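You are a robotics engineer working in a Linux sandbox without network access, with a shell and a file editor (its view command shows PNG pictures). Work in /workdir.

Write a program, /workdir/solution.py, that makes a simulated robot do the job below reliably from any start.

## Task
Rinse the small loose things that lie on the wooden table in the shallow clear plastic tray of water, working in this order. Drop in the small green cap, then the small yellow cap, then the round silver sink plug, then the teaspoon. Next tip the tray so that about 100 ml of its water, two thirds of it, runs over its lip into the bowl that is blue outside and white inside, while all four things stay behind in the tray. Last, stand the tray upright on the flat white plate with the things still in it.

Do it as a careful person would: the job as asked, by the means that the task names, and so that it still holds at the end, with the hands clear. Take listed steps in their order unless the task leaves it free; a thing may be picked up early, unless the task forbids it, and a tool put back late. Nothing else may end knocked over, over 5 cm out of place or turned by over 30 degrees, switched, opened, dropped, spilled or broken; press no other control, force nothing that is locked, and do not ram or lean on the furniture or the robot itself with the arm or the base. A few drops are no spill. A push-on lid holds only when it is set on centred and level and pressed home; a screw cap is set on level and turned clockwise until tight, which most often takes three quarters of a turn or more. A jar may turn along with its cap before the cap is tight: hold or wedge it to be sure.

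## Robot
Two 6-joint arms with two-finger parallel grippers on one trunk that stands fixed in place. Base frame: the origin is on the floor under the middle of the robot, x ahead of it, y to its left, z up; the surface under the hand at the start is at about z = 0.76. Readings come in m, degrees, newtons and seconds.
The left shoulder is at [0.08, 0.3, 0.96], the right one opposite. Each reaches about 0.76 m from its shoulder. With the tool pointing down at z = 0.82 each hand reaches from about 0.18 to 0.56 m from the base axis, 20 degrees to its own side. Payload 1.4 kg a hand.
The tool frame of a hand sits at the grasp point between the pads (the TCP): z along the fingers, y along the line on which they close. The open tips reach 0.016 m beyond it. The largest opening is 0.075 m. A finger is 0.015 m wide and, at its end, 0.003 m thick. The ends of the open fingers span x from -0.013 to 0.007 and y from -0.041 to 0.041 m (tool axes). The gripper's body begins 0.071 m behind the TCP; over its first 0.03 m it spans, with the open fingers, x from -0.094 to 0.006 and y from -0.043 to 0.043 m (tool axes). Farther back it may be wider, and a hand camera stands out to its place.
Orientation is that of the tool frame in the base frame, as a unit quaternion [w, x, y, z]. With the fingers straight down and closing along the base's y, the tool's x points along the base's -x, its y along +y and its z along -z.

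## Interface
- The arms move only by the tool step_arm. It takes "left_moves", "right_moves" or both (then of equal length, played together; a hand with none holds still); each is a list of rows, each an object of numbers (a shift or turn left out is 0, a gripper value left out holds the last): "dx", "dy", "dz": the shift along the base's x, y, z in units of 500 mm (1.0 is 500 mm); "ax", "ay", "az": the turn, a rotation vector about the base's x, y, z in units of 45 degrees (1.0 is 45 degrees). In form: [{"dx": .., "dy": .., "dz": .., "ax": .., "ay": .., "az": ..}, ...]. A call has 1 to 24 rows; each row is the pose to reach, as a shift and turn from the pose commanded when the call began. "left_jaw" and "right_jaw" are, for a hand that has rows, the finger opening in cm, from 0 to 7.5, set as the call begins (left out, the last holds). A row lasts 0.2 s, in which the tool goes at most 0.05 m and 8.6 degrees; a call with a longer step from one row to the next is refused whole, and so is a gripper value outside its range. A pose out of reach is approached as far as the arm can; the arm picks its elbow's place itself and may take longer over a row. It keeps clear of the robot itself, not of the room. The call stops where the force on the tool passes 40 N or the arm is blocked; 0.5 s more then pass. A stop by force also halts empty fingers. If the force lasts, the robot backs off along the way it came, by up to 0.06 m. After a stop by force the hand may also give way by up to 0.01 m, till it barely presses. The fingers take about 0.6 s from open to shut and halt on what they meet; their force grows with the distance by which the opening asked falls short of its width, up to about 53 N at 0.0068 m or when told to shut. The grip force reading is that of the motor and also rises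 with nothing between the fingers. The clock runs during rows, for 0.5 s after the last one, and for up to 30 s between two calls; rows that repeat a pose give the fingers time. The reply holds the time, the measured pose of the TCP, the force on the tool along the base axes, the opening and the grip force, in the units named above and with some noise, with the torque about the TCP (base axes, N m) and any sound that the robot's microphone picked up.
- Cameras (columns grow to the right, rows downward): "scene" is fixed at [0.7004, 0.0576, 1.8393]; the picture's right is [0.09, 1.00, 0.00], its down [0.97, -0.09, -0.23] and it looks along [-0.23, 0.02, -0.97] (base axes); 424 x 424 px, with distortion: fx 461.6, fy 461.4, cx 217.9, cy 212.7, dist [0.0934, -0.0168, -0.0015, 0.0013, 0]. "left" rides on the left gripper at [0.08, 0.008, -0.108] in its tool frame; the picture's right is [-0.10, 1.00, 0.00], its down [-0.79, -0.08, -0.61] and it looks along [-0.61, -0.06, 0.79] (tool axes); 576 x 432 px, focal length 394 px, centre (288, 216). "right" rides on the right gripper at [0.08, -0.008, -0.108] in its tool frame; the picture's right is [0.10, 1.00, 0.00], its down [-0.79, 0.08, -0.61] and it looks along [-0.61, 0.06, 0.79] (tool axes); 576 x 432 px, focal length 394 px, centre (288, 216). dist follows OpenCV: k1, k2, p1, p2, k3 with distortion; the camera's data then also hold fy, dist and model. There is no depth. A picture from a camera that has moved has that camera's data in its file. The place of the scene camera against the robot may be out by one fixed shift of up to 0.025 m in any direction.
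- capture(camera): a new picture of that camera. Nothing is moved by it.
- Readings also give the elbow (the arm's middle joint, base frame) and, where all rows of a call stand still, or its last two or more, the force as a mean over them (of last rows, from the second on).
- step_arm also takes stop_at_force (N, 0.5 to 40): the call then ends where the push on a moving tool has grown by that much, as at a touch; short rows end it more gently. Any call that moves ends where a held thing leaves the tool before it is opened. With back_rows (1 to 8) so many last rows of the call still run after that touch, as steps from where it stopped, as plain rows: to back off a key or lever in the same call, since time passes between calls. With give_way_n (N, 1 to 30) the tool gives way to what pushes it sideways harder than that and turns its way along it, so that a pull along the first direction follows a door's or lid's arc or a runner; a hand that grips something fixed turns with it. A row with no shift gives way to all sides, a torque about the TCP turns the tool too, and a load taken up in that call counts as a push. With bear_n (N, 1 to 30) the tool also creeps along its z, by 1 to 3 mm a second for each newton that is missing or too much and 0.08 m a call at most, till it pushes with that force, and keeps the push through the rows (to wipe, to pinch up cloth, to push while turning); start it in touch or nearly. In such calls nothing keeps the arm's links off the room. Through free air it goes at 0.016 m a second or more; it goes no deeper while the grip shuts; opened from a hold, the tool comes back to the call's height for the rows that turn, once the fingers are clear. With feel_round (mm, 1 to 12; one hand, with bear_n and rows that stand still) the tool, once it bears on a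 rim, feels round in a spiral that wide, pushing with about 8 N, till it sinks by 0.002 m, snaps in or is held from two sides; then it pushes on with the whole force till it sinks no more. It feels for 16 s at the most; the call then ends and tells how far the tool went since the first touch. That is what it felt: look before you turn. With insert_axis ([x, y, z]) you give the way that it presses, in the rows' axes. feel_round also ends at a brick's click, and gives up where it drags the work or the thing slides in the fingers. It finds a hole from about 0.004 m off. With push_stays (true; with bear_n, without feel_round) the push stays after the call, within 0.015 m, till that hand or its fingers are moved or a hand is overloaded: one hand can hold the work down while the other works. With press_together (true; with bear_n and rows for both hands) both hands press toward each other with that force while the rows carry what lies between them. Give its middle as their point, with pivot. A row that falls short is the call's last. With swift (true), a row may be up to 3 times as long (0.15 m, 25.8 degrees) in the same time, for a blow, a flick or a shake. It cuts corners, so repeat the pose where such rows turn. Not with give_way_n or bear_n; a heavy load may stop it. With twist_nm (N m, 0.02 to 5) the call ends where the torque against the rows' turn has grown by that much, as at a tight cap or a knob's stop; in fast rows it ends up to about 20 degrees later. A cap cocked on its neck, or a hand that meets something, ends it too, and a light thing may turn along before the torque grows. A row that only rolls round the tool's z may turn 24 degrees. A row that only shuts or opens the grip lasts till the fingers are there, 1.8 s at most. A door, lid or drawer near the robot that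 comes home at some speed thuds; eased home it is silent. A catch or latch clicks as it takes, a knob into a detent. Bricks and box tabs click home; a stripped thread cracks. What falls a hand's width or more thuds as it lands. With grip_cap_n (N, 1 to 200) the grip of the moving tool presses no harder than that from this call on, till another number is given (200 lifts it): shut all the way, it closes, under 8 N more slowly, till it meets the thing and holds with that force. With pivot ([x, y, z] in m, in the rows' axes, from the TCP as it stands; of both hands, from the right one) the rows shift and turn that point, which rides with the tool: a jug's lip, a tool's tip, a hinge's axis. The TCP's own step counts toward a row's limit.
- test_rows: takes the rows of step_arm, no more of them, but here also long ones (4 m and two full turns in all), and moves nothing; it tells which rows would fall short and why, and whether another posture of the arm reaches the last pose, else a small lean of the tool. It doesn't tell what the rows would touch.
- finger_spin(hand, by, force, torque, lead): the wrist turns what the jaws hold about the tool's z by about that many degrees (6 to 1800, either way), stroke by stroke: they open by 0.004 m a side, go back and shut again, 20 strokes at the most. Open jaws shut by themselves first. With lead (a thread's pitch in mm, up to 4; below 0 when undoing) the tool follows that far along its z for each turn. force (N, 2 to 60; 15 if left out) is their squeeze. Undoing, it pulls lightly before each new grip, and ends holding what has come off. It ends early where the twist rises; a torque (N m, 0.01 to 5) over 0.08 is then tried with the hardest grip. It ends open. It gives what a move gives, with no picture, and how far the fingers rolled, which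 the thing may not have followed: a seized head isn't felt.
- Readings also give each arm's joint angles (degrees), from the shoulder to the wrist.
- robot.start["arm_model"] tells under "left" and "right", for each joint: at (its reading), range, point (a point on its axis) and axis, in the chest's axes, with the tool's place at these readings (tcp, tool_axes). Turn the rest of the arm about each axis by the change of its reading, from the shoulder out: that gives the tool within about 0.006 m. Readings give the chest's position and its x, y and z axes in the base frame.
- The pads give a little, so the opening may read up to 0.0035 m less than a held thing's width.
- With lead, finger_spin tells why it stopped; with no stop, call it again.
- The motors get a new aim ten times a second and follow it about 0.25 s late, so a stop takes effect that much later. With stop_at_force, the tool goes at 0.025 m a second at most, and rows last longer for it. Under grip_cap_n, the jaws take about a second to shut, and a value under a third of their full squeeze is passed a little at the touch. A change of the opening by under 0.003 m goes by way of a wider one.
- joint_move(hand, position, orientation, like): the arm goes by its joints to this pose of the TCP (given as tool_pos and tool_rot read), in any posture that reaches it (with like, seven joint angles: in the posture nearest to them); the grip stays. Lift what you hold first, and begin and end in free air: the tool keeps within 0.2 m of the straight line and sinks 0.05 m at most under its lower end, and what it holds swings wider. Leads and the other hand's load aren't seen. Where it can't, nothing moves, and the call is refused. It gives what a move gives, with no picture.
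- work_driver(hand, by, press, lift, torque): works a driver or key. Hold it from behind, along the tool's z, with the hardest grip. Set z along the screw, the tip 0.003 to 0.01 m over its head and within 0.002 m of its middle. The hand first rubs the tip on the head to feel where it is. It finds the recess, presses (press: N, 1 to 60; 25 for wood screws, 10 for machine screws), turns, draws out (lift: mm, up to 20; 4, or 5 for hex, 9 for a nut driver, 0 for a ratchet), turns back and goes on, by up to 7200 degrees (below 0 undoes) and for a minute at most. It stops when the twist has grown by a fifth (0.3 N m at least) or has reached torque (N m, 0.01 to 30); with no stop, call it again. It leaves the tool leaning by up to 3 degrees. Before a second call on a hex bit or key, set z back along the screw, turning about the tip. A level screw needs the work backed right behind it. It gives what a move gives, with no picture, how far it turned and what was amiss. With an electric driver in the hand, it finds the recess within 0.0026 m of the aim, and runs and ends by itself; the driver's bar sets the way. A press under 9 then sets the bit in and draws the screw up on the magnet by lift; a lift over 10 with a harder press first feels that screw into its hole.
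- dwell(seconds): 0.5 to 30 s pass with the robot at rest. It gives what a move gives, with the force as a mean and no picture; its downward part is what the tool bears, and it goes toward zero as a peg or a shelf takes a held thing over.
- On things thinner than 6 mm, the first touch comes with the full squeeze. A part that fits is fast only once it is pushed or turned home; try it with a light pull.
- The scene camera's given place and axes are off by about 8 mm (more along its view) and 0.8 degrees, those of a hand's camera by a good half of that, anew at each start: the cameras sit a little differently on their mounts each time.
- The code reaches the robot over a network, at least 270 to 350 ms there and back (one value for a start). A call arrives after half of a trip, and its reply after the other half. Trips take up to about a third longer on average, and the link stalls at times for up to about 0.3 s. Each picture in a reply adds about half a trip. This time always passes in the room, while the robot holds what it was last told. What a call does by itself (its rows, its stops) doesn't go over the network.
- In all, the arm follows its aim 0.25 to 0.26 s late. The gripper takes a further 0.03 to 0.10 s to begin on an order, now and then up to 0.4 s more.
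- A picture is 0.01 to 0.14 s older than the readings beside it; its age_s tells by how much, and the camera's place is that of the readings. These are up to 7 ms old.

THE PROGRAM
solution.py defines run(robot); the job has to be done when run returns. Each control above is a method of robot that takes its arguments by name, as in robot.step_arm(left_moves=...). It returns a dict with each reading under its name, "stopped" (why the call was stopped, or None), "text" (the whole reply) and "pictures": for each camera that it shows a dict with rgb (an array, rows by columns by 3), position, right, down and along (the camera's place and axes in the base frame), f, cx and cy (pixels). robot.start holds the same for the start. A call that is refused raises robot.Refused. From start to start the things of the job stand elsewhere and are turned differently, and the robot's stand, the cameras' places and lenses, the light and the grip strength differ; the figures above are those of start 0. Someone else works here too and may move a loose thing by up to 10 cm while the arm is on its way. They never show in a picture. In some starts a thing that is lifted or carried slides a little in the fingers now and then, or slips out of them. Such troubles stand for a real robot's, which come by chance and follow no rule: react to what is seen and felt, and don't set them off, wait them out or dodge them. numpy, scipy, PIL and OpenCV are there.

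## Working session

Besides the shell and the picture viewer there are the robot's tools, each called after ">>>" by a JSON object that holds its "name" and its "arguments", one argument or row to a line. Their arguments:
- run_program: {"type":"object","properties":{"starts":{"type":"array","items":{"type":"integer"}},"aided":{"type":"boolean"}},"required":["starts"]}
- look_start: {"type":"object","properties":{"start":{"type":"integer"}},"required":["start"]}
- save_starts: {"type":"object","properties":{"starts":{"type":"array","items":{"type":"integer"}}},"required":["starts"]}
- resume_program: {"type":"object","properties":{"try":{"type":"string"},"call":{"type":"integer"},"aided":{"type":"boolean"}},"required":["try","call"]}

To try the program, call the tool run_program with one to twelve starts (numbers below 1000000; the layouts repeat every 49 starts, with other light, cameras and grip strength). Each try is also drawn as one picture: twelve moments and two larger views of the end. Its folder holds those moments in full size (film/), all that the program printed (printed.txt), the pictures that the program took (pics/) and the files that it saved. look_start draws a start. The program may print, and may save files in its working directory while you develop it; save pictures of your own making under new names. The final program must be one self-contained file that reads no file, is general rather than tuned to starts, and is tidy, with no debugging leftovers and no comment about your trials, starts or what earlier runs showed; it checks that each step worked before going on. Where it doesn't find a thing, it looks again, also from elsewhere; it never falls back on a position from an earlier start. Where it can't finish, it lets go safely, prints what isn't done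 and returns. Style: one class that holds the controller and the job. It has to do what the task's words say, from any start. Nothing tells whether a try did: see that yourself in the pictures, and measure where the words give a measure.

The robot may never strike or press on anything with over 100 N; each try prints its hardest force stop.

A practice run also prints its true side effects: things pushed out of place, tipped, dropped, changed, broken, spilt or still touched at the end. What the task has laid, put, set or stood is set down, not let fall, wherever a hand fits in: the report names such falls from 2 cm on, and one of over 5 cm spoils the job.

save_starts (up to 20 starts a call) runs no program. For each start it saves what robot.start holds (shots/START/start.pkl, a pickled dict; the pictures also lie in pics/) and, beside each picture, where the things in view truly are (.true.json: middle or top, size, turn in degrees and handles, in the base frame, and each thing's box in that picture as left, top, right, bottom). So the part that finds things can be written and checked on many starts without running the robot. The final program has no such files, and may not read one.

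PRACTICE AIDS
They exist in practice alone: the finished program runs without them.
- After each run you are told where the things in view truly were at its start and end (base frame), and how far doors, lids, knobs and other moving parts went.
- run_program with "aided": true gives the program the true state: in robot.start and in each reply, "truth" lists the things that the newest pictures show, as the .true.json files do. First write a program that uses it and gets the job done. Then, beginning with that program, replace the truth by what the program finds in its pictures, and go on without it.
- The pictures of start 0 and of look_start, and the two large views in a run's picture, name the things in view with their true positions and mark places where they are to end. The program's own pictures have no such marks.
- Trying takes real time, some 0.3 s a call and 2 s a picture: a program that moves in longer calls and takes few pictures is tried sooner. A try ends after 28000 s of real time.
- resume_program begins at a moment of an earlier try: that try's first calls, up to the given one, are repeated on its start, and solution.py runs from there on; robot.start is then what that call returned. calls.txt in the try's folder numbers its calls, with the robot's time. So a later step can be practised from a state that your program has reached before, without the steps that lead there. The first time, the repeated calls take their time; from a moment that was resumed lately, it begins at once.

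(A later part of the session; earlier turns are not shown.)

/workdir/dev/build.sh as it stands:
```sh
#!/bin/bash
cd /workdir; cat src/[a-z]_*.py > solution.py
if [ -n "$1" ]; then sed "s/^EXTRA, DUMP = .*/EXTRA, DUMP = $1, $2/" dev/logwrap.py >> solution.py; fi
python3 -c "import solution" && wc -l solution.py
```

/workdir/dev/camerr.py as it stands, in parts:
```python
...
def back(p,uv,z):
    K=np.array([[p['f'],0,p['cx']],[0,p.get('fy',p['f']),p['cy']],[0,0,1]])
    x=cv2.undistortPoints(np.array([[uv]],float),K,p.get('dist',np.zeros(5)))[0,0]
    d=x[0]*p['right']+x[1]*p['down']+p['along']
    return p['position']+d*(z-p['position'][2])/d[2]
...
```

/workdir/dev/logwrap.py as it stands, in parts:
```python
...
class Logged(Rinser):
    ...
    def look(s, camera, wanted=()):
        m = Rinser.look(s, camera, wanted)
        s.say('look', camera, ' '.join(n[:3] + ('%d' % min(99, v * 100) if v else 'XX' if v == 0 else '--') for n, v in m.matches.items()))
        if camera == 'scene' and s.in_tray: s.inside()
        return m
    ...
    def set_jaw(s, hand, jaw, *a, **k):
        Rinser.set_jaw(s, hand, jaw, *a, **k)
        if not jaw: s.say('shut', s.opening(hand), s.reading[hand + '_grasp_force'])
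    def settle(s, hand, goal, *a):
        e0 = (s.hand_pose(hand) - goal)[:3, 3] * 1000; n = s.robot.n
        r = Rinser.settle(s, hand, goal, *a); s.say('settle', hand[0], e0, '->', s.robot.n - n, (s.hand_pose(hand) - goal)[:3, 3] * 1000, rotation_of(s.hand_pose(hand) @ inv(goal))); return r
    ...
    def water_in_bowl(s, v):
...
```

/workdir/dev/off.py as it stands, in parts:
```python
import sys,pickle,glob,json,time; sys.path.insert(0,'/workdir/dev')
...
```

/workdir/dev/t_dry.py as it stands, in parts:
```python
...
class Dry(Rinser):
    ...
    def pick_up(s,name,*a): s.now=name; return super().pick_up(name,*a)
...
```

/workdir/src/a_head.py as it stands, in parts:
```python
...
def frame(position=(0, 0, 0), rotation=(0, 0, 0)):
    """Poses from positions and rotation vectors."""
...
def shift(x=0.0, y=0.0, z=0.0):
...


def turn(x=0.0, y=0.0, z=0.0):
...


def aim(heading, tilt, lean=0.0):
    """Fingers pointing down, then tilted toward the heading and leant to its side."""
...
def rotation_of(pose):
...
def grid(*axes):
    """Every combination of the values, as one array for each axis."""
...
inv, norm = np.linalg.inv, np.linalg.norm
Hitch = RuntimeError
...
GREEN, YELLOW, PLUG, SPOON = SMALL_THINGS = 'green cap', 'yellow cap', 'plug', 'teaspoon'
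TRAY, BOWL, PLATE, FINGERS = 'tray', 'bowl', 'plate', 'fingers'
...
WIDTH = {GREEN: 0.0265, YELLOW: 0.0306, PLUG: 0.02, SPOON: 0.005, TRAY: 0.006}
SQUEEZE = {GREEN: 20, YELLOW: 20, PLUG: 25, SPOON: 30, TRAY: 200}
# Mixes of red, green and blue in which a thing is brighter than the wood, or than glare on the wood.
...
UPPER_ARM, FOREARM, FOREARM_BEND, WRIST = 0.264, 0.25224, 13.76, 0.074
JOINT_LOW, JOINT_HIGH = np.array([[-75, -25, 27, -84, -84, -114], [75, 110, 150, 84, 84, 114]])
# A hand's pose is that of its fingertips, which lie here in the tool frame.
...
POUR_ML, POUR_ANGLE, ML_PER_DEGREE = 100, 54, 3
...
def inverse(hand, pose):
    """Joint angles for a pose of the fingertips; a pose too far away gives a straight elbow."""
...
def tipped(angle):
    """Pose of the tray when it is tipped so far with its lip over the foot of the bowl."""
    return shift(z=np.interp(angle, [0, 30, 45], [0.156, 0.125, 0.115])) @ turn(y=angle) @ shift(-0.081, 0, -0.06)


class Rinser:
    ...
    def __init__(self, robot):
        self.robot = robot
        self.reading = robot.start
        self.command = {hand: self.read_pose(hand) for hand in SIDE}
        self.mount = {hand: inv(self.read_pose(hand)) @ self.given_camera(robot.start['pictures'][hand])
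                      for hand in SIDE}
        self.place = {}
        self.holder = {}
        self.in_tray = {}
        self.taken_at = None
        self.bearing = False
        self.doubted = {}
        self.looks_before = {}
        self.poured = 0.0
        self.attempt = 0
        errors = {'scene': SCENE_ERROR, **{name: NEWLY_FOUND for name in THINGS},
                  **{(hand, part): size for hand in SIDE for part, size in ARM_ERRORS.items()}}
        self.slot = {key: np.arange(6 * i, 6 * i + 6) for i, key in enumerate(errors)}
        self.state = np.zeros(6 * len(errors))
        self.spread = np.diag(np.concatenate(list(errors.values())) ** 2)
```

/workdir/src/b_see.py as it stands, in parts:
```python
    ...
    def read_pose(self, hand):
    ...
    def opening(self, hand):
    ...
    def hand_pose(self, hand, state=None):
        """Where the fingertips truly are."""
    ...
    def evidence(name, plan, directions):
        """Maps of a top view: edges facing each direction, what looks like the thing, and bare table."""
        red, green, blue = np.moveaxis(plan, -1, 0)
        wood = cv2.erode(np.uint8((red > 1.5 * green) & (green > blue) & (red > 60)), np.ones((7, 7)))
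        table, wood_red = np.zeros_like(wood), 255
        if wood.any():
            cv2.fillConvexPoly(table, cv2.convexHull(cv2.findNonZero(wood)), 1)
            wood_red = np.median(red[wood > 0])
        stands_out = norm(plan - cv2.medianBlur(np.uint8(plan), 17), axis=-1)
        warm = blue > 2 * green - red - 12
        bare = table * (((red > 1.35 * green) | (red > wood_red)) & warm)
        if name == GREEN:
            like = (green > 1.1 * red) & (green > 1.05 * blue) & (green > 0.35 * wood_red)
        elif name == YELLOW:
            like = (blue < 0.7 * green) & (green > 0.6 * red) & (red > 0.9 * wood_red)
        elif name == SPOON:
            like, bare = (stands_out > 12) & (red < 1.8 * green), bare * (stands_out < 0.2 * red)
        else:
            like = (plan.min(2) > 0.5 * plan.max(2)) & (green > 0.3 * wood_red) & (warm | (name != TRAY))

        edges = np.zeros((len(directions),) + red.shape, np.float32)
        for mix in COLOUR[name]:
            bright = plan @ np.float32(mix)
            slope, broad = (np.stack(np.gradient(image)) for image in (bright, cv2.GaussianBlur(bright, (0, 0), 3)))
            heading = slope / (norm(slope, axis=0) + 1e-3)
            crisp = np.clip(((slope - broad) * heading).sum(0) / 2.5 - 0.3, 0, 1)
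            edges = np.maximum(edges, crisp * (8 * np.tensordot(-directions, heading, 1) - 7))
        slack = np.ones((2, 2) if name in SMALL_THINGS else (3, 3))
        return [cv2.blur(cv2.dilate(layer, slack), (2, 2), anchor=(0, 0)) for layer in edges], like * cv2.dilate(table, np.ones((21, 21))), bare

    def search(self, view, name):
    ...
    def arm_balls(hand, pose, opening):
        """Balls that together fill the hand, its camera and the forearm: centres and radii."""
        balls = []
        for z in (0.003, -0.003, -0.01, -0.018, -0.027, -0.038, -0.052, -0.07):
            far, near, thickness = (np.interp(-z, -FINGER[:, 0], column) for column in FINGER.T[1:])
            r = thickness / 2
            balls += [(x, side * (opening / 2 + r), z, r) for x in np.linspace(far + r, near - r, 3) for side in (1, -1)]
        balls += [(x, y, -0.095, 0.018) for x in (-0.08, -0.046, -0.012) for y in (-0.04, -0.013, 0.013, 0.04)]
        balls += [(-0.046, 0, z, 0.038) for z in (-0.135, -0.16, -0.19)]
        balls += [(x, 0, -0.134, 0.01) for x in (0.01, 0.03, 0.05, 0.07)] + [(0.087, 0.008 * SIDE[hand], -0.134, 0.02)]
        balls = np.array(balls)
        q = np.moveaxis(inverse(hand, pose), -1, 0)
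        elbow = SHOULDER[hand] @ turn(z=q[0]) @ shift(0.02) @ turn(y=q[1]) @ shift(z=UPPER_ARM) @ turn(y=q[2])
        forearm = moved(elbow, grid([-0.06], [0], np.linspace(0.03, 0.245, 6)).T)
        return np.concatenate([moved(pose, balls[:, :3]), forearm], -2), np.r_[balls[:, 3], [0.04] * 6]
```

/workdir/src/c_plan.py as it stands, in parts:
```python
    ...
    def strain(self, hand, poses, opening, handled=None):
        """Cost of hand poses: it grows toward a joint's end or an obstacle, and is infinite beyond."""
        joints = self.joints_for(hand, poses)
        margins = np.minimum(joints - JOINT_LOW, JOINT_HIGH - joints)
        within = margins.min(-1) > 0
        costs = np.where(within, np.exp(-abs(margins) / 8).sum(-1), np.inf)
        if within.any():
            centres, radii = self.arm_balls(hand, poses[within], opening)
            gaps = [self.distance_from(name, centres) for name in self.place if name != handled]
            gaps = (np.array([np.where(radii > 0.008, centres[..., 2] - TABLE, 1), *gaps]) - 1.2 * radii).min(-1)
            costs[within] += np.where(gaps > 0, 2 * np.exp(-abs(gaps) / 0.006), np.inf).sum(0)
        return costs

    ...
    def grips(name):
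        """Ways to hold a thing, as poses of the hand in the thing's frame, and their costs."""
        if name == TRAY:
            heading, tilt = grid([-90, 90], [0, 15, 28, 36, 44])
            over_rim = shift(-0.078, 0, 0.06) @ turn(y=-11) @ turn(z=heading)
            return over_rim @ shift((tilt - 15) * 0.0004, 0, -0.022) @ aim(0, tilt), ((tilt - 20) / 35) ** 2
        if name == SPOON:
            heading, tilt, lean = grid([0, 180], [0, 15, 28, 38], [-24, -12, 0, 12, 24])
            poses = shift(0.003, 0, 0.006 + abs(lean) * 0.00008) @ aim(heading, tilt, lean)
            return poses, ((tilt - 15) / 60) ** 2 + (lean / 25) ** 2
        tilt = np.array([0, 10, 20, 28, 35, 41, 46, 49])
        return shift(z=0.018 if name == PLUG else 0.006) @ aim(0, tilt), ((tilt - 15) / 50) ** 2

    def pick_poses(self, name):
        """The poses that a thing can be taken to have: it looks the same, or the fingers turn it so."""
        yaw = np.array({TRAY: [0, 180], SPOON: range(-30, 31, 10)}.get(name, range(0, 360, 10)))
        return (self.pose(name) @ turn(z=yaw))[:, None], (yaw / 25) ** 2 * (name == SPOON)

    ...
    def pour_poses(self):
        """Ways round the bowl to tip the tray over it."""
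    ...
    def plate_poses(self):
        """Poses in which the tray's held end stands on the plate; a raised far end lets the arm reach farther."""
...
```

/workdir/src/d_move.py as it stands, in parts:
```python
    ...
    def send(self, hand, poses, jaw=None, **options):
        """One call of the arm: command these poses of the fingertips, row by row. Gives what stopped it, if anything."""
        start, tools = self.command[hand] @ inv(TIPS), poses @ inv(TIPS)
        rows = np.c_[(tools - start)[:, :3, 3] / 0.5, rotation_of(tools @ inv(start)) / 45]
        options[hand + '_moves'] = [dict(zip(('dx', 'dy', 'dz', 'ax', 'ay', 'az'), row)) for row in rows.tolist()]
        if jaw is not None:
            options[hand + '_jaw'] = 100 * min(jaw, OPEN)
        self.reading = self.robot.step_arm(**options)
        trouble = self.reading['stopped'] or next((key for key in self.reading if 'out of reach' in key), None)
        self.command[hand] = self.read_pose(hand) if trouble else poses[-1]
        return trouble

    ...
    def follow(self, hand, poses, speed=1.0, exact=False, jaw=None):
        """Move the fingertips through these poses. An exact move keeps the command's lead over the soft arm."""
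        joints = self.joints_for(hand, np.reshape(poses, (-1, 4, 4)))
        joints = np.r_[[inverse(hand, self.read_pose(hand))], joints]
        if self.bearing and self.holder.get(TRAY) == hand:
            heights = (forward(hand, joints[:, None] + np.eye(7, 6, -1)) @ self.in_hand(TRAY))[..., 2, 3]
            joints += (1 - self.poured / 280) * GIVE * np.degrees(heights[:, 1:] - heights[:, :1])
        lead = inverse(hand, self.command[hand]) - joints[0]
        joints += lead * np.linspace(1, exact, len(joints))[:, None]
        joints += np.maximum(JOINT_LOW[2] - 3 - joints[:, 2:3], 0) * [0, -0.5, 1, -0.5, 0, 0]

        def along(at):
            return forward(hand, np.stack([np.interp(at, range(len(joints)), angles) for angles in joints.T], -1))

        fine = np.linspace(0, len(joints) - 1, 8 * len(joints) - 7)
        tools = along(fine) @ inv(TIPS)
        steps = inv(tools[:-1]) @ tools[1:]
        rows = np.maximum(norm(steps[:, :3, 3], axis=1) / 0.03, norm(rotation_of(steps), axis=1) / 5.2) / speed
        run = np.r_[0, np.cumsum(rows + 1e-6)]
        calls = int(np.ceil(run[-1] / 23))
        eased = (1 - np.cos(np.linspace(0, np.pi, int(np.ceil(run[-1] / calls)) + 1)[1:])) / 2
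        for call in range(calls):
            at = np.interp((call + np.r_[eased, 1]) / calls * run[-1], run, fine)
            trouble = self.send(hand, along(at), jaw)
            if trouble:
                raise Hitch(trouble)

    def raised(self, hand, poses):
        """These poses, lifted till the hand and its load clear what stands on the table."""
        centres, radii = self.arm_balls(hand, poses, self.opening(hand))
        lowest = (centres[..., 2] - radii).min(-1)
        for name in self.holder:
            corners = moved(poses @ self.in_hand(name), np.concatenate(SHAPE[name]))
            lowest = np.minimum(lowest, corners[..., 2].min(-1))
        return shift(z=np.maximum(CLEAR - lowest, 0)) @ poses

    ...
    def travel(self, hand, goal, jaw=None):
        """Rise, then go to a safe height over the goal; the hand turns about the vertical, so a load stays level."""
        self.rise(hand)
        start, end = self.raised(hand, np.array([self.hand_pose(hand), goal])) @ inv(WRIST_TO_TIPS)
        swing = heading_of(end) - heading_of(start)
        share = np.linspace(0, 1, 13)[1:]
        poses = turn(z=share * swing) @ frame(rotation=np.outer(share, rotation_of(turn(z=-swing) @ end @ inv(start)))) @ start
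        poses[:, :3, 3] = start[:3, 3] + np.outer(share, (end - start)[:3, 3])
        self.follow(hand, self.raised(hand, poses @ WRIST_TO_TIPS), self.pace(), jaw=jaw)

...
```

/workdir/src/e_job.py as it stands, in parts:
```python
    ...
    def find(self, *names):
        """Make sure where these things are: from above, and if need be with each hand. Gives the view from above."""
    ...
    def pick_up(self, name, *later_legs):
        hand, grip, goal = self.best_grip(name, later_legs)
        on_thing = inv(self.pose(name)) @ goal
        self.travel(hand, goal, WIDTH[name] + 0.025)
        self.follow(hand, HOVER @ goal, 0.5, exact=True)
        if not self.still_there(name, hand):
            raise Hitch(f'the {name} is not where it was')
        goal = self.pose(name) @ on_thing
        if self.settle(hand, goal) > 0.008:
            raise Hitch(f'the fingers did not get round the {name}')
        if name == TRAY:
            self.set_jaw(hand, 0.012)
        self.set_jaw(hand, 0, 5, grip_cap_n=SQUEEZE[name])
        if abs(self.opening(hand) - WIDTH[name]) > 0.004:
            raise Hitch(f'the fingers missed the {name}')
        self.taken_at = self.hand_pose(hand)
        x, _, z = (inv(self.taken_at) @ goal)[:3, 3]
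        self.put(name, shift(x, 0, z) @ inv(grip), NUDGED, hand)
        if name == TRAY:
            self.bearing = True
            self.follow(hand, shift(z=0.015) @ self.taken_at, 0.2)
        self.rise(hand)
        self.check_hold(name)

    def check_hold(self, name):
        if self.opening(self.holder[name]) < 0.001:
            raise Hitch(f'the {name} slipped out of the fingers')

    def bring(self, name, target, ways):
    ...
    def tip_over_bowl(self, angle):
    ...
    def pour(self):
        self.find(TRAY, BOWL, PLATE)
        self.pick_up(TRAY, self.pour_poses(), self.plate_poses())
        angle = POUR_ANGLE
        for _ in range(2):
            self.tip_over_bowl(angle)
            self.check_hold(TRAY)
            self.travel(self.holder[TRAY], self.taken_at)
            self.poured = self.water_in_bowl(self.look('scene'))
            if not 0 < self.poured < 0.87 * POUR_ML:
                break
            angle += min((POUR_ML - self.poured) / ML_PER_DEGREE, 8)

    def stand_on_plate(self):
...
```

```bash
cd /workdir && cp -r src /tmp/src_v014 && python3 - <<'E'
import re
def sub(f,a,b):
    s=open(f).read(); assert s.count(a)==1,(f,a,s.count(a)); open(f,'w').write(s.replace(a,b))
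A,B,C,D,E=['src/%s.py'%n for n in 'a_head b_see c_plan d_move e_job'.split()]
sub(A,"[[-75, -25, 27, -84,","[[-75, -25, 36, -84,")
sub(A,'''    """Pose of the tray when it is tipped so far with its lip over the foot of the bowl."""
    return shift(z=np.interp(angle, [0, 30, 45], [0.156, 0.125, 0.115])) @ turn(y=angle) @ shift(-0.081, 0, -0.06)
''','''    """Pose of the tray over the bowl's foot; its lip moves past the middle, as water clings and runs back."""
    x, z = (np.interp(angle, [0, 30, POUR_ANGLE], path) for path in ([0.01, 0.02, 0.03], [0.175, 0.125, 0.102]))
    return shift(x, 0, z) @ turn(y=angle) @ shift(-0.081, 0, -0.06)
''')
sub(A,"        self.place = {}\n","        self.joint_low = JOINT_LOW.copy()\n        self.place = {}\n")
sub(A,"        self.poured = 0.0\n","        self.pour_angle = POUR_ANGLE\n        self.poured = 0.0\n")
sub(C,"joints - JOINT_LOW,","joints - self.joint_low,")
sub(C,'''            heading, tilt = grid([-90, 90], [0, 15, 28, 36, 44])
            over_rim = shift(-0.078, 0, 0.06) @ turn(y=-11) @ turn(z=heading)
            return over_rim @ shift((tilt - 15) * 0.0004, 0, -0.022) @ aim(0, tilt), ((tilt - 20) / 35) ** 2
''','''            heading, tilt = grid([-90, 90], [3, 15, 22, 29, 36, 44])
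            depth = np.interp(tilt, [3, 15, 32, 44], [0.026, 0.034, 0.034, 0.026])
            over_rim = shift(-0.078, 0, 0.06) @ turn(y=-9.5) @ turn(z=heading)
            return over_rim @ shift(depth * (tilt - 25) / 45, 0, -depth) @ aim(0, tilt), ((tilt - 24) / 22) ** 2
''')
sub(C,'''[-24, -12, 0, 12, 24])
            poses = shift(0.003, 0, 0.006 + abs(lean) * 0.00008) @ aim(heading, tilt, lean)
            return poses, ((tilt - 15) / 60) ** 2 + (lean / 25) ** 2
''','''[-28, -19, -10, 0, 10, 19, 28])
            poses = shift(0.007, 0, 0.0055 + abs(lean) * 0.00008) @ aim(heading, tilt, lean)
            return poses, ((tilt - 15) / 60) ** 2 + (lean / 18) ** 2
''')
sub(C,"SPOON: range(-30, 31, 10)}","SPOON: range(-48, 49, 12)}")
sub(C,"(yaw / 25) ** 2 * (name == SPOON)","(yaw / 32) ** 2 * (name == SPOON)")
sub(D,'''        """One call of the arm: command these poses of the fingertips, row by row. Gives what stopped it, if anything."""''','''        """One call of the arm: command these poses of the fingertips, row by row. Gives any trouble it met."""''')
sub(D,'''        trouble = self.reading['stopped'] or next((key for key in self.reading if 'out of reach' in key), None)
        self.command[hand] = self.read_pose(hand) if trouble else poses[-1]
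''','''        too_far = f'{hand} hand out of reach'
        trouble = self.reading['stopped'] or (too_far if too_far in self.reading['text'] else '')
        self.command[hand] = self.read_pose(hand) if trouble else poses[-1]
        # The force is reckoned from the motors, which works badly for a nearly straight arm.
        if 'force' in trouble and inverse(hand, poses)[:, 2].min() < self.joint_low[2] + 4:
            self.joint_low[2] += 4
''')
sub(D,"np.maximum(JOINT_LOW[2] - 3 - joints[:, 2:3], 0)","np.maximum(self.joint_low[2] - 2 - joints[:, 2:3], 0)")
sub(D,"lowest = np.minimum(lowest, corners[..., 2].min(-1))","lowest = np.minimum(lowest, corners[..., 2].min(-1) - 0.025 * (name == TRAY))")
sub(D,'''        poses = turn(z=share * swing) @ frame(rotation=np.outer(share, rotation_of(turn(z=-swing) @ end @ inv(start)))) @ start
''','''        tipping = rotation_of(turn(z=-swing) @ end @ inv(start))
        poses = turn(z=share * swing) @ frame(rotation=np.outer(share, tipping)) @ start
''')
sub(B,'''        return [cv2.blur(cv2.dilate(layer, slack), (2, 2), anchor=(0, 0)) for layer in edges], like * cv2.dilate(table, np.ones((21, 21))), bare
''','''        edges = [cv2.blur(cv2.dilate(layer, slack), (2, 2), anchor=(0, 0)) for layer in edges]
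        return edges, like * cv2.dilate(table, np.ones((21, 21))), bare
''')
sub(B,'''            r = thickness / 2
            balls += [(x, side * (opening / 2 + r), z, r) for x in np.linspace(far + r, near - r, 3) for side in (1, -1)]
''','''            r, y = thickness / 2, (opening + thickness) / 2
            balls += product(np.linspace(far + r, near - r, 3), (y, -y), [z], [r])
''')
sub(E,'''        if self.settle(hand, goal) > 0.008:
            raise Hitch(f'the fingers did not get round the {name}')
        if name == TRAY:
            self.set_jaw(hand, 0.012)
''','''        if name in NARROW_AT:
            self.settle(hand, goal @ inv(grip) @ NARROW_AT[name] @ grip, 2)
            self.set_jaw(hand, WIDTH[name] + 0.008)
        if self.settle(hand, goal) > (0.012 if name == TRAY else 0.008):
            raise Hitch(f'the fingers did not get round the {name}')
''')
sub(A,"SQUEEZE = {GREEN: 20,","# Round a thin thing the fingers close most of the way this far short of their goal.\nNARROW_AT = {SPOON: shift(z=0.0025), TRAY: shift(-0.003, 0, 0.018)}\nSQUEEZE = {GREEN: 20,")
sub(E,'''        self.taken_at = self.hand_pose(hand)
''','''        self.taken_at, self.taken_width = self.hand_pose(hand), self.opening(hand)
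''')
sub(A,"        self.taken_at = None\n","        self.taken_at = self.taken_width = None\n")
sub(E,'''        if self.opening(self.holder[name]) < 0.001:
            raise Hitch(f'the {name} slipped out of the fingers')
''','''        opening = self.opening(self.holder[name])
        if opening < 0.001:
            raise Hitch(f'the {name} slipped out of the fingers')
        if name == TRAY and opening > self.taken_width + 0.0006:
            raise Hitch('the tray slid in the fingers')
''')
sub(E,'''        self.find(TRAY, BOWL, PLATE)
        self.pick_up(TRAY, self.pour_poses(), self.plate_poses())
        angle = POUR_ANGLE
        for _ in range(2):
            self.tip_over_bowl(angle)
            self.check_hold(TRAY)
            self.travel(self.holder[TRAY], self.taken_at)
            self.poured = self.water_in_bowl(self.look('scene'))
            if not 0 < self.poured < 0.87 * POUR_ML:
                break
            angle += min((POUR_ML - self.poured) / ML_PER_DEGREE, 8)
''','''        while self.poured < 0.87 * POUR_ML and self.pour_angle <= POUR_ANGLE + 8:
            if TRAY not in self.holder:
                self.find(TRAY, BOWL, PLATE)
                self.pick_up(TRAY, self.pour_poses(), self.plate_poses())
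            self.tip_over_bowl(self.pour_angle)
            self.travel(self.holder[TRAY], self.taken_at)
            self.poured = self.water_in_bowl(self.look('scene')) or POUR_ML
            self.pour_angle += min((POUR_ML - self.poured) / ML_PER_DEGREE, 8)
''')
E
sed -i 's/^EXTRA, DUMP = .*/EXTRA, DUMP = True, True/' dev/logwrap.py; dev/build.sh False False; cd dev; time python3 t_dry.py 'range(40)' | paste - - | sed 's/Done: the tray stands on the plate, and the bowl shows about 100 ml./ok/'
```

```text
1044 solution.py
0 ok	   t 227 calls 88 arms 0.134 set() 3.3s
1 ok	   t 234 calls 88 arms 0.245 set() 3.2s
2 ok	   t 226 calls 88 arms 0.244 set() 3.0s
3 ok	   t 220 calls 86 arms 0.199 set() 2.3s
4 ok	   t 226 calls 87 arms 0.180 set() 2.5s
5 ok	   t 228 calls 87 arms 0.270 set() 2.5s
6 ok	   t 231 calls 88 arms 0.205 set() 2.4s
7 ok	   t 224 calls 86 arms 0.184 set() 2.4s
8 ok	   t 231 calls 88 arms 0.266 set() 2.1s
9 ok	   t 236 calls 88 arms 0.127 set() 2.5s
10 ok	   t 234 calls 88 arms 0.173 set() 2.4s
11 ok	   t 226 calls 88 arms 0.167 set() 2.3s
12 ok	   t 228 calls 88 arms 0.187 set() 2.3s
13 ok	   t 219 calls 86 arms 0.215 set() 2.3s
14 ok	   t 224 calls 88 arms 0.217 set() 2.3s
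15 ok	   t 229 calls 88 arms 0.216 set() 2.2s
16 ok	   t 224 calls 87 arms 0.185 set() 2.5s
17 ok	   t 228 calls 88 arms 0.192 set() 2.3s
18 ok	   t 229 calls 88 arms 0.234 set() 2.2s
19 ok	   t 227 calls 86 arms 0.181 set() 2.4s
20 ok	   t 232 calls 88 arms 0.244 set() 2.5s
21 ok	   t 230 calls 88 arms 0.258 set() 2.2s
22 ok	   t 231 calls 90 arms 0.201 set() 2.4s
23 ok	   t 219 calls 86 arms 0.165 set() 2.3s
24 ok	   t 230 calls 88 arms 0.175 set() 2.8s
25 ok	   t 230 calls 88 arms 0.225 set() 2.1s
26 ok	   t 227 calls 88 arms 0.253 set() 1.9s
27 ok	   t 231 calls 88 arms 0.215 set() 2.9s
28 ok	   t 225 calls 86 arms 0.255 set() 2.3s
29 ok	   t 227 calls 88 arms 0.217 set() 2.5s
30 ok	   t 225 calls 87 arms 0.269 set() 2.3s
31 ok	   t 227 calls 88 arms 0.213 set() 2.1s
32 ok	   t 231 calls 88 arms 0.241 set() 2.1s
33 ok	   t 232 calls 88 arms 0.238 set() 2.1s
34 ok	   t 226 calls 86 arms 0.182 set() 2.4s
35 ok	   t 230 calls 88 arms 0.251 set() 3.4s
36 ok	   t 229 calls 88 arms 0.235 set() 2.4s
37 ok	   t 219 calls 86 arms 0.182 set() 3.2s
38 ok	   t 227 calls 86 arms 0.124 set() 3.4s
39 ok	   t 219 calls 86 arms 0.184 set() 2.1s
real	1m39.649s
user	1m38.264s
sys	0m1.560s
```

>>> {"name": "run_program", "arguments": {
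  "starts": [10,19,26,54,57,58,60,61,64,70,73,77],
  "aided": true
}}

```text
start 10: the program ran to its end; ended at 303 s after 144 calls; force stops 0; side effects: none; picture: runs/027_start10/film.png
truly, at the start (base frame, m): lid middle [0.67, -0.11, 0.765], turned -180.0 degrees; food box top [0.552, 0.081, 0.764], turned 171.0 degrees; lid middle [0.57, -0.11, 0.766], turned -180.0 degrees; plug middle [0.516, -0.212, 0.773], turned -50.0 degrees; teaspoon middle [0.674, -0.293, 0.767], turned -97.0 degrees; food box middle [0.552, 0.081, 0.79], turned 171.0 degrees; cereal bowl middle [0.578, 0.276, 0.794], turned -102.0 degrees; side plate middle [0.78, 0.23, 0.77], turned -180.0 degrees; rice cake pack middle [0.8, -0.2, 0.784], turned -175.0 degrees
truly, at the end (base frame, m): lid middle [0.777, 0.208, 0.778], turned -32.0 degrees; food box top [0.779, 0.23, 0.772], turned -161.0 degrees; lid middle [0.791, 0.234, 0.779], turned -83.0 degrees; plug middle [0.803, 0.239, 0.8], turned 65.0 degrees; teaspoon middle [0.773, 0.243, 0.791], turned -158.0 degrees; food box middle [0.778, 0.23, 0.799], turned -161.0 degrees; cereal bowl middle [0.578, 0.276, 0.794], turned -102.0 degrees; side plate middle [0.777, 0.229, 0.77], turned -180.0 degrees
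truly, parts that move: film tail turns from 0 (shut) to -110 (open) degrees: -0 at the start, -0 to -0 on the way, -0 at the end
Done: the tray stands on the plate, and the bowl shows about 109 ml.

start 19: the program ran to its end; ended at 298 s after 138 calls; force stops 0; side effects: none; picture: runs/027_start19/film.png
truly, at the start (base frame, m): lid middle [0.52, -0.06, 0.765], turned -180.0 degrees; food box top [0.544, 0.069, 0.764], turned 86.0 degrees; lid middle [0.42, -0.06, 0.766], turned -180.0 degrees; plug middle [0.377, -0.173, 0.773], turned 75.0 degrees; teaspoon middle [0.472, -0.245, 0.767], turned 80.0 degrees; food box middle [0.544, 0.069, 0.79], turned 86.0 degrees; cereal bowl middle [0.408, 0.254, 0.794], turned 93.0 degrees; side plate middle [0.63, 0.28, 0.77], turned -180.0 degrees; rice cake pack middle [0.65, -0.15, 0.784], turned -175.0 degrees; carrot middle [0.67, -0.42, 0.778], turned -80.0 degrees; ginger root middle [0.66, 0.1, 0.774], turned -110.0 degrees; film tail middle [0.64, -0.038, 0.771], turned to -0.0 degrees (shut 0.0, open -110.0); cucumber middle [0.62, 0.605, 0.783], turned -88.0 degrees; onion middle [0.811, -0.314, 0.799], turned -70.0 degrees; tomato middle [0.816, 0.194, 0.785], turned -79.0 degrees
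truly, at the end (base frame, m): food box top [0.631, 0.283, 0.774], turned 151.0 degrees; lid middle [0.64, 0.268, 0.78], turned -15.0 degrees; plug middle [0.663, 0.263, 0.799], turned -126.0 degrees; teaspoon middle [0.638, 0.289, 0.794], turned 153.0 degrees; food box middle [0.63, 0.281, 0.8], turned 151.0 degrees; cereal bowl middle [0.408, 0.254, 0.794], turned 93.0 degrees; side plate middle [0.63, 0.28, 0.77], turned -180.0 degrees
truly, parts that move: film tail turns from 0 (shut) to -110 (open) degrees: -0 at the start, -0 to -0 on the way, -0 at the end
Done: the tray stands on the plate, and the bowl shows about 113 ml.

start 26: the program ran to its end; ended at 393 s after 190 calls; force stops 0; side effects: none; picture: runs/027_start26/film.png
truly, at the start (base frame, m): lid middle [0.62, -0.06, 0.765], turned -180.0 degrees; food box top [0.614, 0.033, 0.764], turned -176.0 degrees; lid middle [0.52, -0.06, 0.766], turned -180.0 degrees; plug middle [0.523, -0.155, 0.773], turned -62.0 degrees; teaspoon middle [0.616, -0.249, 0.767], turned -99.0 degrees; food box middle [0.614, 0.033, 0.79], turned -176.0 degrees; cereal bowl middle [0.499, 0.226, 0.794], turned 79.0 degrees; side plate middle [0.73, 0.28, 0.77], turned -180.0 degrees; rice cake pack middle [0.75, -0.15, 0.784], turned -175.0 degrees; carrot middle [0.77, -0.42, 0.778], turned -80.0 degrees; ginger root middle [0.76, 0.1, 0.774], turned -110.0 degrees; film tail middle [0.74, -0.038, 0.771], turned to -0.0 degrees (shut 0.0, open -110.0)
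truly, at the end (base frame, m): food box top [0.727, 0.28, 0.772], turned -148.0 degrees; plug middle [0.758, 0.299, 0.798], turned -54.0 degrees; teaspoon middle [0.722, 0.293, 0.79], turned -149.0 degrees; food box middle [0.728, 0.28, 0.799], turned -148.0 degrees; cereal bowl middle [0.549, 0.312, 0.794], turned 82.0 degrees; side plate middle [0.73, 0.28, 0.77], turned -180.0 degrees
truly, parts that move: film tail turns from 0 (shut) to -110 (open) degrees: -0 at the start, -0 to -0 on the way, -0 at the end
Done: the tray stands on the plate, and the bowl shows about 105 ml.

start 54: the program ran to its end; ended at 290 s after 136 calls; force stops 0; side effects: none; picture: runs/027_start54/film.png
truly, at the start (base frame, m): lid middle [0.62, -0.16, 0.765], turned -180.0 degrees; food box top [0.508, -0.024, 0.764], turned 99.0 degrees; lid middle [0.52, -0.16, 0.766], turned -180.0 degrees; plug middle [0.5, -0.31, 0.773], turned 28.0 degrees; teaspoon middle [0.647, -0.325, 0.767], turned 107.0 degrees; food box middle [0.508, -0.024, 0.79], turned 99.0 degrees; cereal bowl middle [0.525, 0.256, 0.794], turned -87.0 degrees; side plate middle [0.73, 0.18, 0.77], turned -180.0 degrees; rice cake pack middle [0.75, -0.25, 0.784], turned -175.0 degrees; film tail middle [0.74, -0.138, 0.771], turned to -0.0 degrees (shut 0.0, open -110.0); cucumber middle [0.72, 0.505, 0.783], turned -88.0 degrees
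truly, at the end (base frame, m): lid middle [0.75, 0.159, 0.777], turned -152.0 degrees; food box top [0.727, 0.182, 0.773], turned 140.0 degrees; lid middle [0.704, 0.2, 0.78], turned 163.0 degrees; plug middle [0.729, 0.179, 0.798], turned 129.0 degrees; teaspoon middle [0.738, 0.192, 0.795], turned -42.0 degrees; food box middle [0.728, 0.181, 0.799], turned 140.0 degrees; cereal bowl middle [0.525, 0.256, 0.794], turned -87.0 degrees; side plate middle [0.73, 0.18, 0.77], turned 180.0 degrees
truly, parts that move: film tail turns from 0 (shut) to -110 (open) degrees: -0 at the start, -0 to -0 on the way, -0 at the end
Done: the tray stands on the plate, and the bowl shows about 101 ml.

start 57: the program ran to its end; ended at 308 s after 141 calls; force stops 0; side effects: none; picture: runs/027_start57/film.png
truly, at the start (base frame, m): lid middle [0.67, -0.11, 0.765], turned -180.0 degrees; food box top [0.554, 0.01, 0.764], turned -18.0 degrees; lid middle [0.57, -0.11, 0.766], turned -180.0 degrees; plug middle [0.616, -0.253, 0.773], turned 180.0 degrees; teaspoon middle [0.715, -0.22, 0.767], turned 92.0 degrees; food box middle [0.554, 0.01, 0.79], turned -18.0 degrees; cereal bowl middle [0.551, 0.247, 0.794], turned 45.0 degrees; side plate middle [0.78, 0.23, 0.77], turned -180.0 degrees; rice cake pack middle [0.8, -0.2, 0.784], turned -175.0 degrees
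truly, at the end (base frame, m): lid middle [0.716, 0.226, 0.782], turned -86.0 degrees; food box top [0.767, 0.227, 0.774], turned 9.0 degrees; lid middle [0.762, 0.217, 0.781], turned -168.0 degrees; plug middle [0.734, 0.223, 0.802], turned -110.0 degrees; teaspoon middle [0.765, 0.241, 0.793], turned 8.0 degrees; food box middle [0.769, 0.227, 0.8], turned 9.0 degrees; cereal bowl middle [0.551, 0.247, 0.794], turned 45.0 degrees; side plate middle [0.78, 0.23, 0.77], turned 180.0 degrees
truly, parts that move: film tail turns from 0 (shut) to -110 (open) degrees: -0 at the start, -0 to -0 on the way, -0 at the end
Done: the tray stands on the plate, and the bowl shows about 106 ml.

start 58: the program ran to its end; ended at 309 s after 144 calls; force stops 0; side effects: none; picture: runs/027_start58/film.png
truly, at the start (base frame, m): lid middle [0.62, 0.04, 0.765], turned -180.0 degrees; food box top [0.498, 0.218, 0.764], turned 178.0 degrees; lid middle [0.52, 0.04, 0.766], turned -180.0 degrees; plug middle [0.486, -0.203, 0.773], turned -58.0 degrees; teaspoon middle [0.612, -0.12, 0.767], turned 99.0 degrees; food box middle [0.498, 0.218, 0.79], turned 178.0 degrees; cereal bowl middle [0.484, 0.382, 0.794], turned -174.0 degrees; side plate middle [0.73, 0.38, 0.77], turned -180.0 degrees; ginger root middle [0.76, 0.2, 0.774], turned -110.0 degrees; carrot middle [0.77, -0.32, 0.778], turned -80.0 degrees; film tail middle [0.74, 0.062, 0.771], turned to -0.0 degrees (shut 0.0, open -110.0); rice cake pack middle [0.75, -0.05, 0.784], turned -175.0 degrees
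truly, at the end (base frame, m): food box top [0.73, 0.383, 0.773], turned -140.0 degrees; lid middle [0.72, 0.359, 0.778], turned 176.0 degrees; plug middle [0.737, 0.39, 0.795], turned -11.0 degrees; teaspoon middle [0.719, 0.394, 0.792], turned -135.0 degrees; food box middle [0.73, 0.382, 0.799], turned -140.0 degrees; cereal bowl middle [0.484, 0.382, 0.794], turned -174.0 degrees; side plate middle [0.73, 0.38, 0.77], turned -180.0 degrees
truly, parts that move: film tail turns from 0 (shut) to -110 (open) degrees: -0 at the start, -0 to -0 on the way, -0 at the end
Done: the tray stands on the plate, and the bowl shows about 101 ml.

start 60: the program ran to its end; ended at 336 s after 158 calls; force stops 0; side effects: none; picture: runs/027_start60/film.png
truly, at the start (base frame, m): lid middle [0.62, -0.06, 0.765], turned -180.0 degrees; food box top [0.523, 0.114, 0.764], turned -17.0 degrees; lid middle [0.52, -0.06, 0.766], turned -180.0 degrees; plug middle [0.49, -0.233, 0.773], turned -111.0 degrees; teaspoon middle [0.614, -0.011, 0.767], turned 177.0 degrees; food box middle [0.523, 0.114, 0.79], turned -17.0 degrees; cereal bowl middle [0.496, 0.321, 0.794], turned 124.0 degrees; side plate middle [0.73, 0.28, 0.77], turned -180.0 degrees; rice cake pack middle [0.75, -0.15, 0.784], turned -175.0 degrees; carrot middle [0.77, -0.42, 0.778], turned -80.0 degrees; ginger root middle [0.76, 0.1, 0.774], turned -110.0 degrees; film tail middle [0.74, -0.038, 0.771], turned to -0.0 degrees (shut 0.0, open -110.0)
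truly, at the end (base frame, m): food box top [0.73, 0.28, 0.774], turned -31.0 degrees; lid middle [0.779, 0.257, 0.781], turned -166.0 degrees; plug middle [0.736, 0.276, 0.795], turned -10.0 degrees; teaspoon middle [0.736, 0.293, 0.792], turned 153.0 degrees; food box middle [0.729, 0.279, 0.8], turned -31.0 degrees; cereal bowl middle [0.496, 0.321, 0.794], turned 124.0 degrees; side plate middle [0.73, 0.28, 0.77], turned 180.0 degrees
truly, parts that move: film tail turns from 0 (shut) to -110 (open) degrees: -0 at the start, -0 to -0 on the way, -0 at the end
Done: the tray stands on the plate, and the bowl shows about 100 ml.

start 61: the program ran to its end; ended at 306 s after 151 calls; force stops 0; side effects: none; picture: runs/027_start61/film.png
truly, at the start (base frame, m): lid middle [0.62, -0.06, 0.765], turned -180.0 degrees; food box top [0.539, 0.098, 0.764], turned 15.0 degrees; lid middle [0.52, -0.06, 0.766], turned -180.0 degrees; plug middle [0.491, -0.203, 0.773], turned 51.0 degrees; teaspoon middle [0.616, -0.203, 0.767], turned 137.0 degrees; food box middle [0.539, 0.098, 0.79], turned 15.0 degrees; cereal bowl middle [0.49, 0.28, 0.794], turned -97.0 degrees; side plate middle [0.73, 0.28, 0.77], turned -180.0 degrees; rice cake pack middle [0.75, -0.15, 0.784], turned -175.0 degrees; carrot middle [0.77, -0.42, 0.778], turned -80.0 degrees; ginger root middle [0.76, 0.1, 0.774], turned -110.0 degrees; film tail middle [0.74, -0.038, 0.771], turned to -0.0 degrees (shut 0.0, open -110.0)
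truly, at the end (base frame, m): lid middle [0.738, 0.285, 0.779], turned 179.0 degrees; food box top [0.73, 0.278, 0.774], turned 30.0 degrees; lid middle [0.767, 0.28, 0.781], turned -135.0 degrees; plug middle [0.759, 0.299, 0.799], turned 60.0 degrees; teaspoon middle [0.724, 0.293, 0.79], turned -148.0 degrees; food box middle [0.729, 0.28, 0.8], turned 30.0 degrees; cereal bowl middle [0.49, 0.28, 0.794], turned -97.0 degrees; side plate middle [0.73, 0.28, 0.77], turned 180.0 degrees
truly, parts that move: film tail turns from 0 (shut) to -110 (open) degrees: -0 at the start, -0 to -0 on the way, -0 at the end
Done: the tray stands on the plate, and the bowl shows about 104 ml.

start 64: the program ran to its end; ended at 281 s after 133 calls; force stops 0; side effects: none; picture: runs/027_start64/film.png
truly, at the start (base frame, m): lid middle [0.62, -0.06, 0.765], turned -180.0 degrees; food box top [0.569, 0.069, 0.764], turned -30.0 degrees; lid middle [0.52, -0.06, 0.766], turned -180.0 degrees; plug middle [0.492, -0.15, 0.773], turned 162.0 degrees; teaspoon middle [0.613, -0.197, 0.767], turned -57.0 degrees; food box middle [0.569, 0.069, 0.79], turned -30.0 degrees; cereal bowl middle [0.509, 0.257, 0.794], turned -104.0 degrees; side plate middle [0.73, 0.28, 0.77], turned -180.0 degrees; rice cake pack middle [0.75, -0.15, 0.784], turned -175.0 degrees; carrot middle [0.77, -0.42, 0.778], turned -80.0 degrees; ginger root middle [0.76, 0.1, 0.774], turned -110.0 degrees; film tail middle [0.74, -0.038, 0.771], turned to -0.0 degrees (shut 0.0, open -110.0)
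truly, at the end (base frame, m): lid middle [0.71, 0.283, 0.78], turned -111.0 degrees; food box top [0.729, 0.277, 0.774], turned -20.0 degrees; lid middle [0.737, 0.272, 0.781], turned -86.0 degrees; plug middle [0.722, 0.279, 0.801], turned 166.0 degrees; teaspoon middle [0.736, 0.292, 0.795], turned -26.0 degrees; food box middle [0.729, 0.277, 0.8], turned -20.0 degrees; cereal bowl middle [0.509, 0.257, 0.794], turned -105.0 degrees; side plate middle [0.73, 0.28, 0.77], turned 180.0 degrees
truly, parts that move: film tail turns from 0 (shut) to -110 (open) degrees: -0 at the start, -0 to -0 on the way, -0 at the end
Done: the tray stands on the plate, and the bowl shows about 100 ml.

start 70: the program ran to its end; ended at 336 s after 160 calls; force stops 0; side effects: none; picture: runs/027_start70/film.png
truly, at the start (base frame, m): lid middle [0.62, -0.06, 0.765], turned -180.0 degrees; food box top [0.575, 0.043, 0.764], turned -162.0 degrees; lid middle [0.52, -0.06, 0.766], turned -180.0 degrees; plug middle [0.467, -0.151, 0.773], turned -130.0 degrees; teaspoon middle [0.601, -0.253, 0.767], turned -138.0 degrees; food box middle [0.575, 0.043, 0.79], turned -162.0 degrees; cereal bowl middle [0.513, 0.264, 0.794], turned -129.0 degrees; side plate middle [0.73, 0.28, 0.77], turned -180.0 degrees; rice cake pack middle [0.75, -0.15, 0.784], turned -175.0 degrees; carrot middle [0.77, -0.42, 0.778], turned -80.0 degrees; ginger root middle [0.76, 0.1, 0.774], turned -110.0 degrees; film tail middle [0.74, -0.038, 0.771], turned to -0.0 degrees (shut 0.0, open -110.0)
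truly, at the end (base frame, m): food box top [0.731, 0.275, 0.773], turned -141.0 degrees; plug middle [0.76, 0.3, 0.792], turned -145.0 degrees; teaspoon middle [0.723, 0.288, 0.79], turned -139.0 degrees; food box middle [0.731, 0.276, 0.799], turned -141.0 degrees; cereal bowl middle [0.513, 0.264, 0.794], turned -129.0 degrees; side plate middle [0.73, 0.28, 0.77], turned -180.0 degrees
truly, parts that move: film tail turns from 0 (shut) to -110 (open) degrees: -0 at the start, -0 to -0 on the way, -0 at the end
Done: the tray stands on the plate, and the bowl shows about 105 ml.

start 73: the program ran to its end; ended at 341 s after 160 calls; force stops 0; side effects: none; picture: runs/027_start73/film.png
truly, at the start (base frame, m): lid middle [0.67, -0.01, 0.765], turned -180.0 degrees; food box top [0.552, 0.151, 0.764], turned -152.0 degrees; lid middle [0.57, -0.01, 0.766], turned -180.0 degrees; plug middle [0.517, -0.249, 0.773], turned 166.0 degrees; teaspoon middle [0.638, -0.117, 0.767], turned -101.0 degrees; food box middle [0.552, 0.151, 0.79], turned -152.0 degrees; cereal bowl middle [0.543, 0.356, 0.794], turned -31.0 degrees; side plate middle [0.785, 0.33, 0.77], turned -1.0 degrees
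truly, at the end (base frame, m): food box top [0.777, 0.325, 0.774], turned -150.0 degrees; lid middle [0.828, 0.345, 0.777], turned -137.0 degrees; plug middle [0.783, 0.33, 0.795], turned -84.0 degrees; teaspoon middle [0.77, 0.337, 0.787], turned -148.0 degrees; food box middle [0.778, 0.326, 0.8], turned -150.0 degrees; cereal bowl middle [0.543, 0.356, 0.794], turned -31.0 degrees; side plate middle [0.785, 0.33, 0.77], turned -1.0 degrees
truly, parts that move: film tail turns from 0 (shut) to -110 (open) degrees: -0 at the start, -0 to -0 on the way, -0 at the end
Done: the tray stands on the plate, and the bowl shows about 102 ml.

start 77: the program ran to its end; ended at 305 s after 141 calls; force stops 0; side effects: none; picture: runs/027_start77/film.png
truly, at the start (base frame, m): lid middle [0.62, -0.06, 0.765], turned -180.0 degrees; food box top [0.561, 0.046, 0.764], turned -155.0 degrees; lid middle [0.52, -0.06, 0.766], turned -180.0 degrees; plug middle [0.464, -0.249, 0.773], turned 28.0 degrees; teaspoon middle [0.614, -0.251, 0.767], turned -5.0 degrees; food box middle [0.561, 0.046, 0.79], turned -155.0 degrees; cereal bowl middle [0.508, 0.278, 0.794], turned 81.0 degrees; side plate middle [0.731, 0.274, 0.77], turned 178.0 degrees; rice cake pack middle [0.75, -0.15, 0.784], turned -175.0 degrees; carrot middle [0.77, -0.42, 0.778], turned -80.0 degrees; ginger root middle [0.76, 0.1, 0.774], turned -110.0 degrees; film tail middle [0.74, -0.038, 0.771], turned to -0.0 degrees (shut 0.0, open -110.0)
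truly, at the end (base frame, m): lid middle [0.713, 0.257, 0.779], turned -161.0 degrees; food box top [0.727, 0.27, 0.773], turned -150.0 degrees; lid middle [0.774, 0.295, 0.779], turned 113.0 degrees; plug middle [0.749, 0.283, 0.795], turned 109.0 degrees; teaspoon middle [0.722, 0.286, 0.793], turned 29.0 degrees; food box middle [0.728, 0.27, 0.799], turned -150.0 degrees; cereal bowl middle [0.508, 0.278, 0.794], turned 81.0 degrees; side plate middle [0.731, 0.274, 0.77], turned 178.0 degrees
truly, parts that move: film tail turns from 0 (shut) to -110 (open) degrees: -0 at the start, -0 to -0 on the way, -0 at the end
Done: the tray stands on the plate, and the bowl shows about 105 ml.
```

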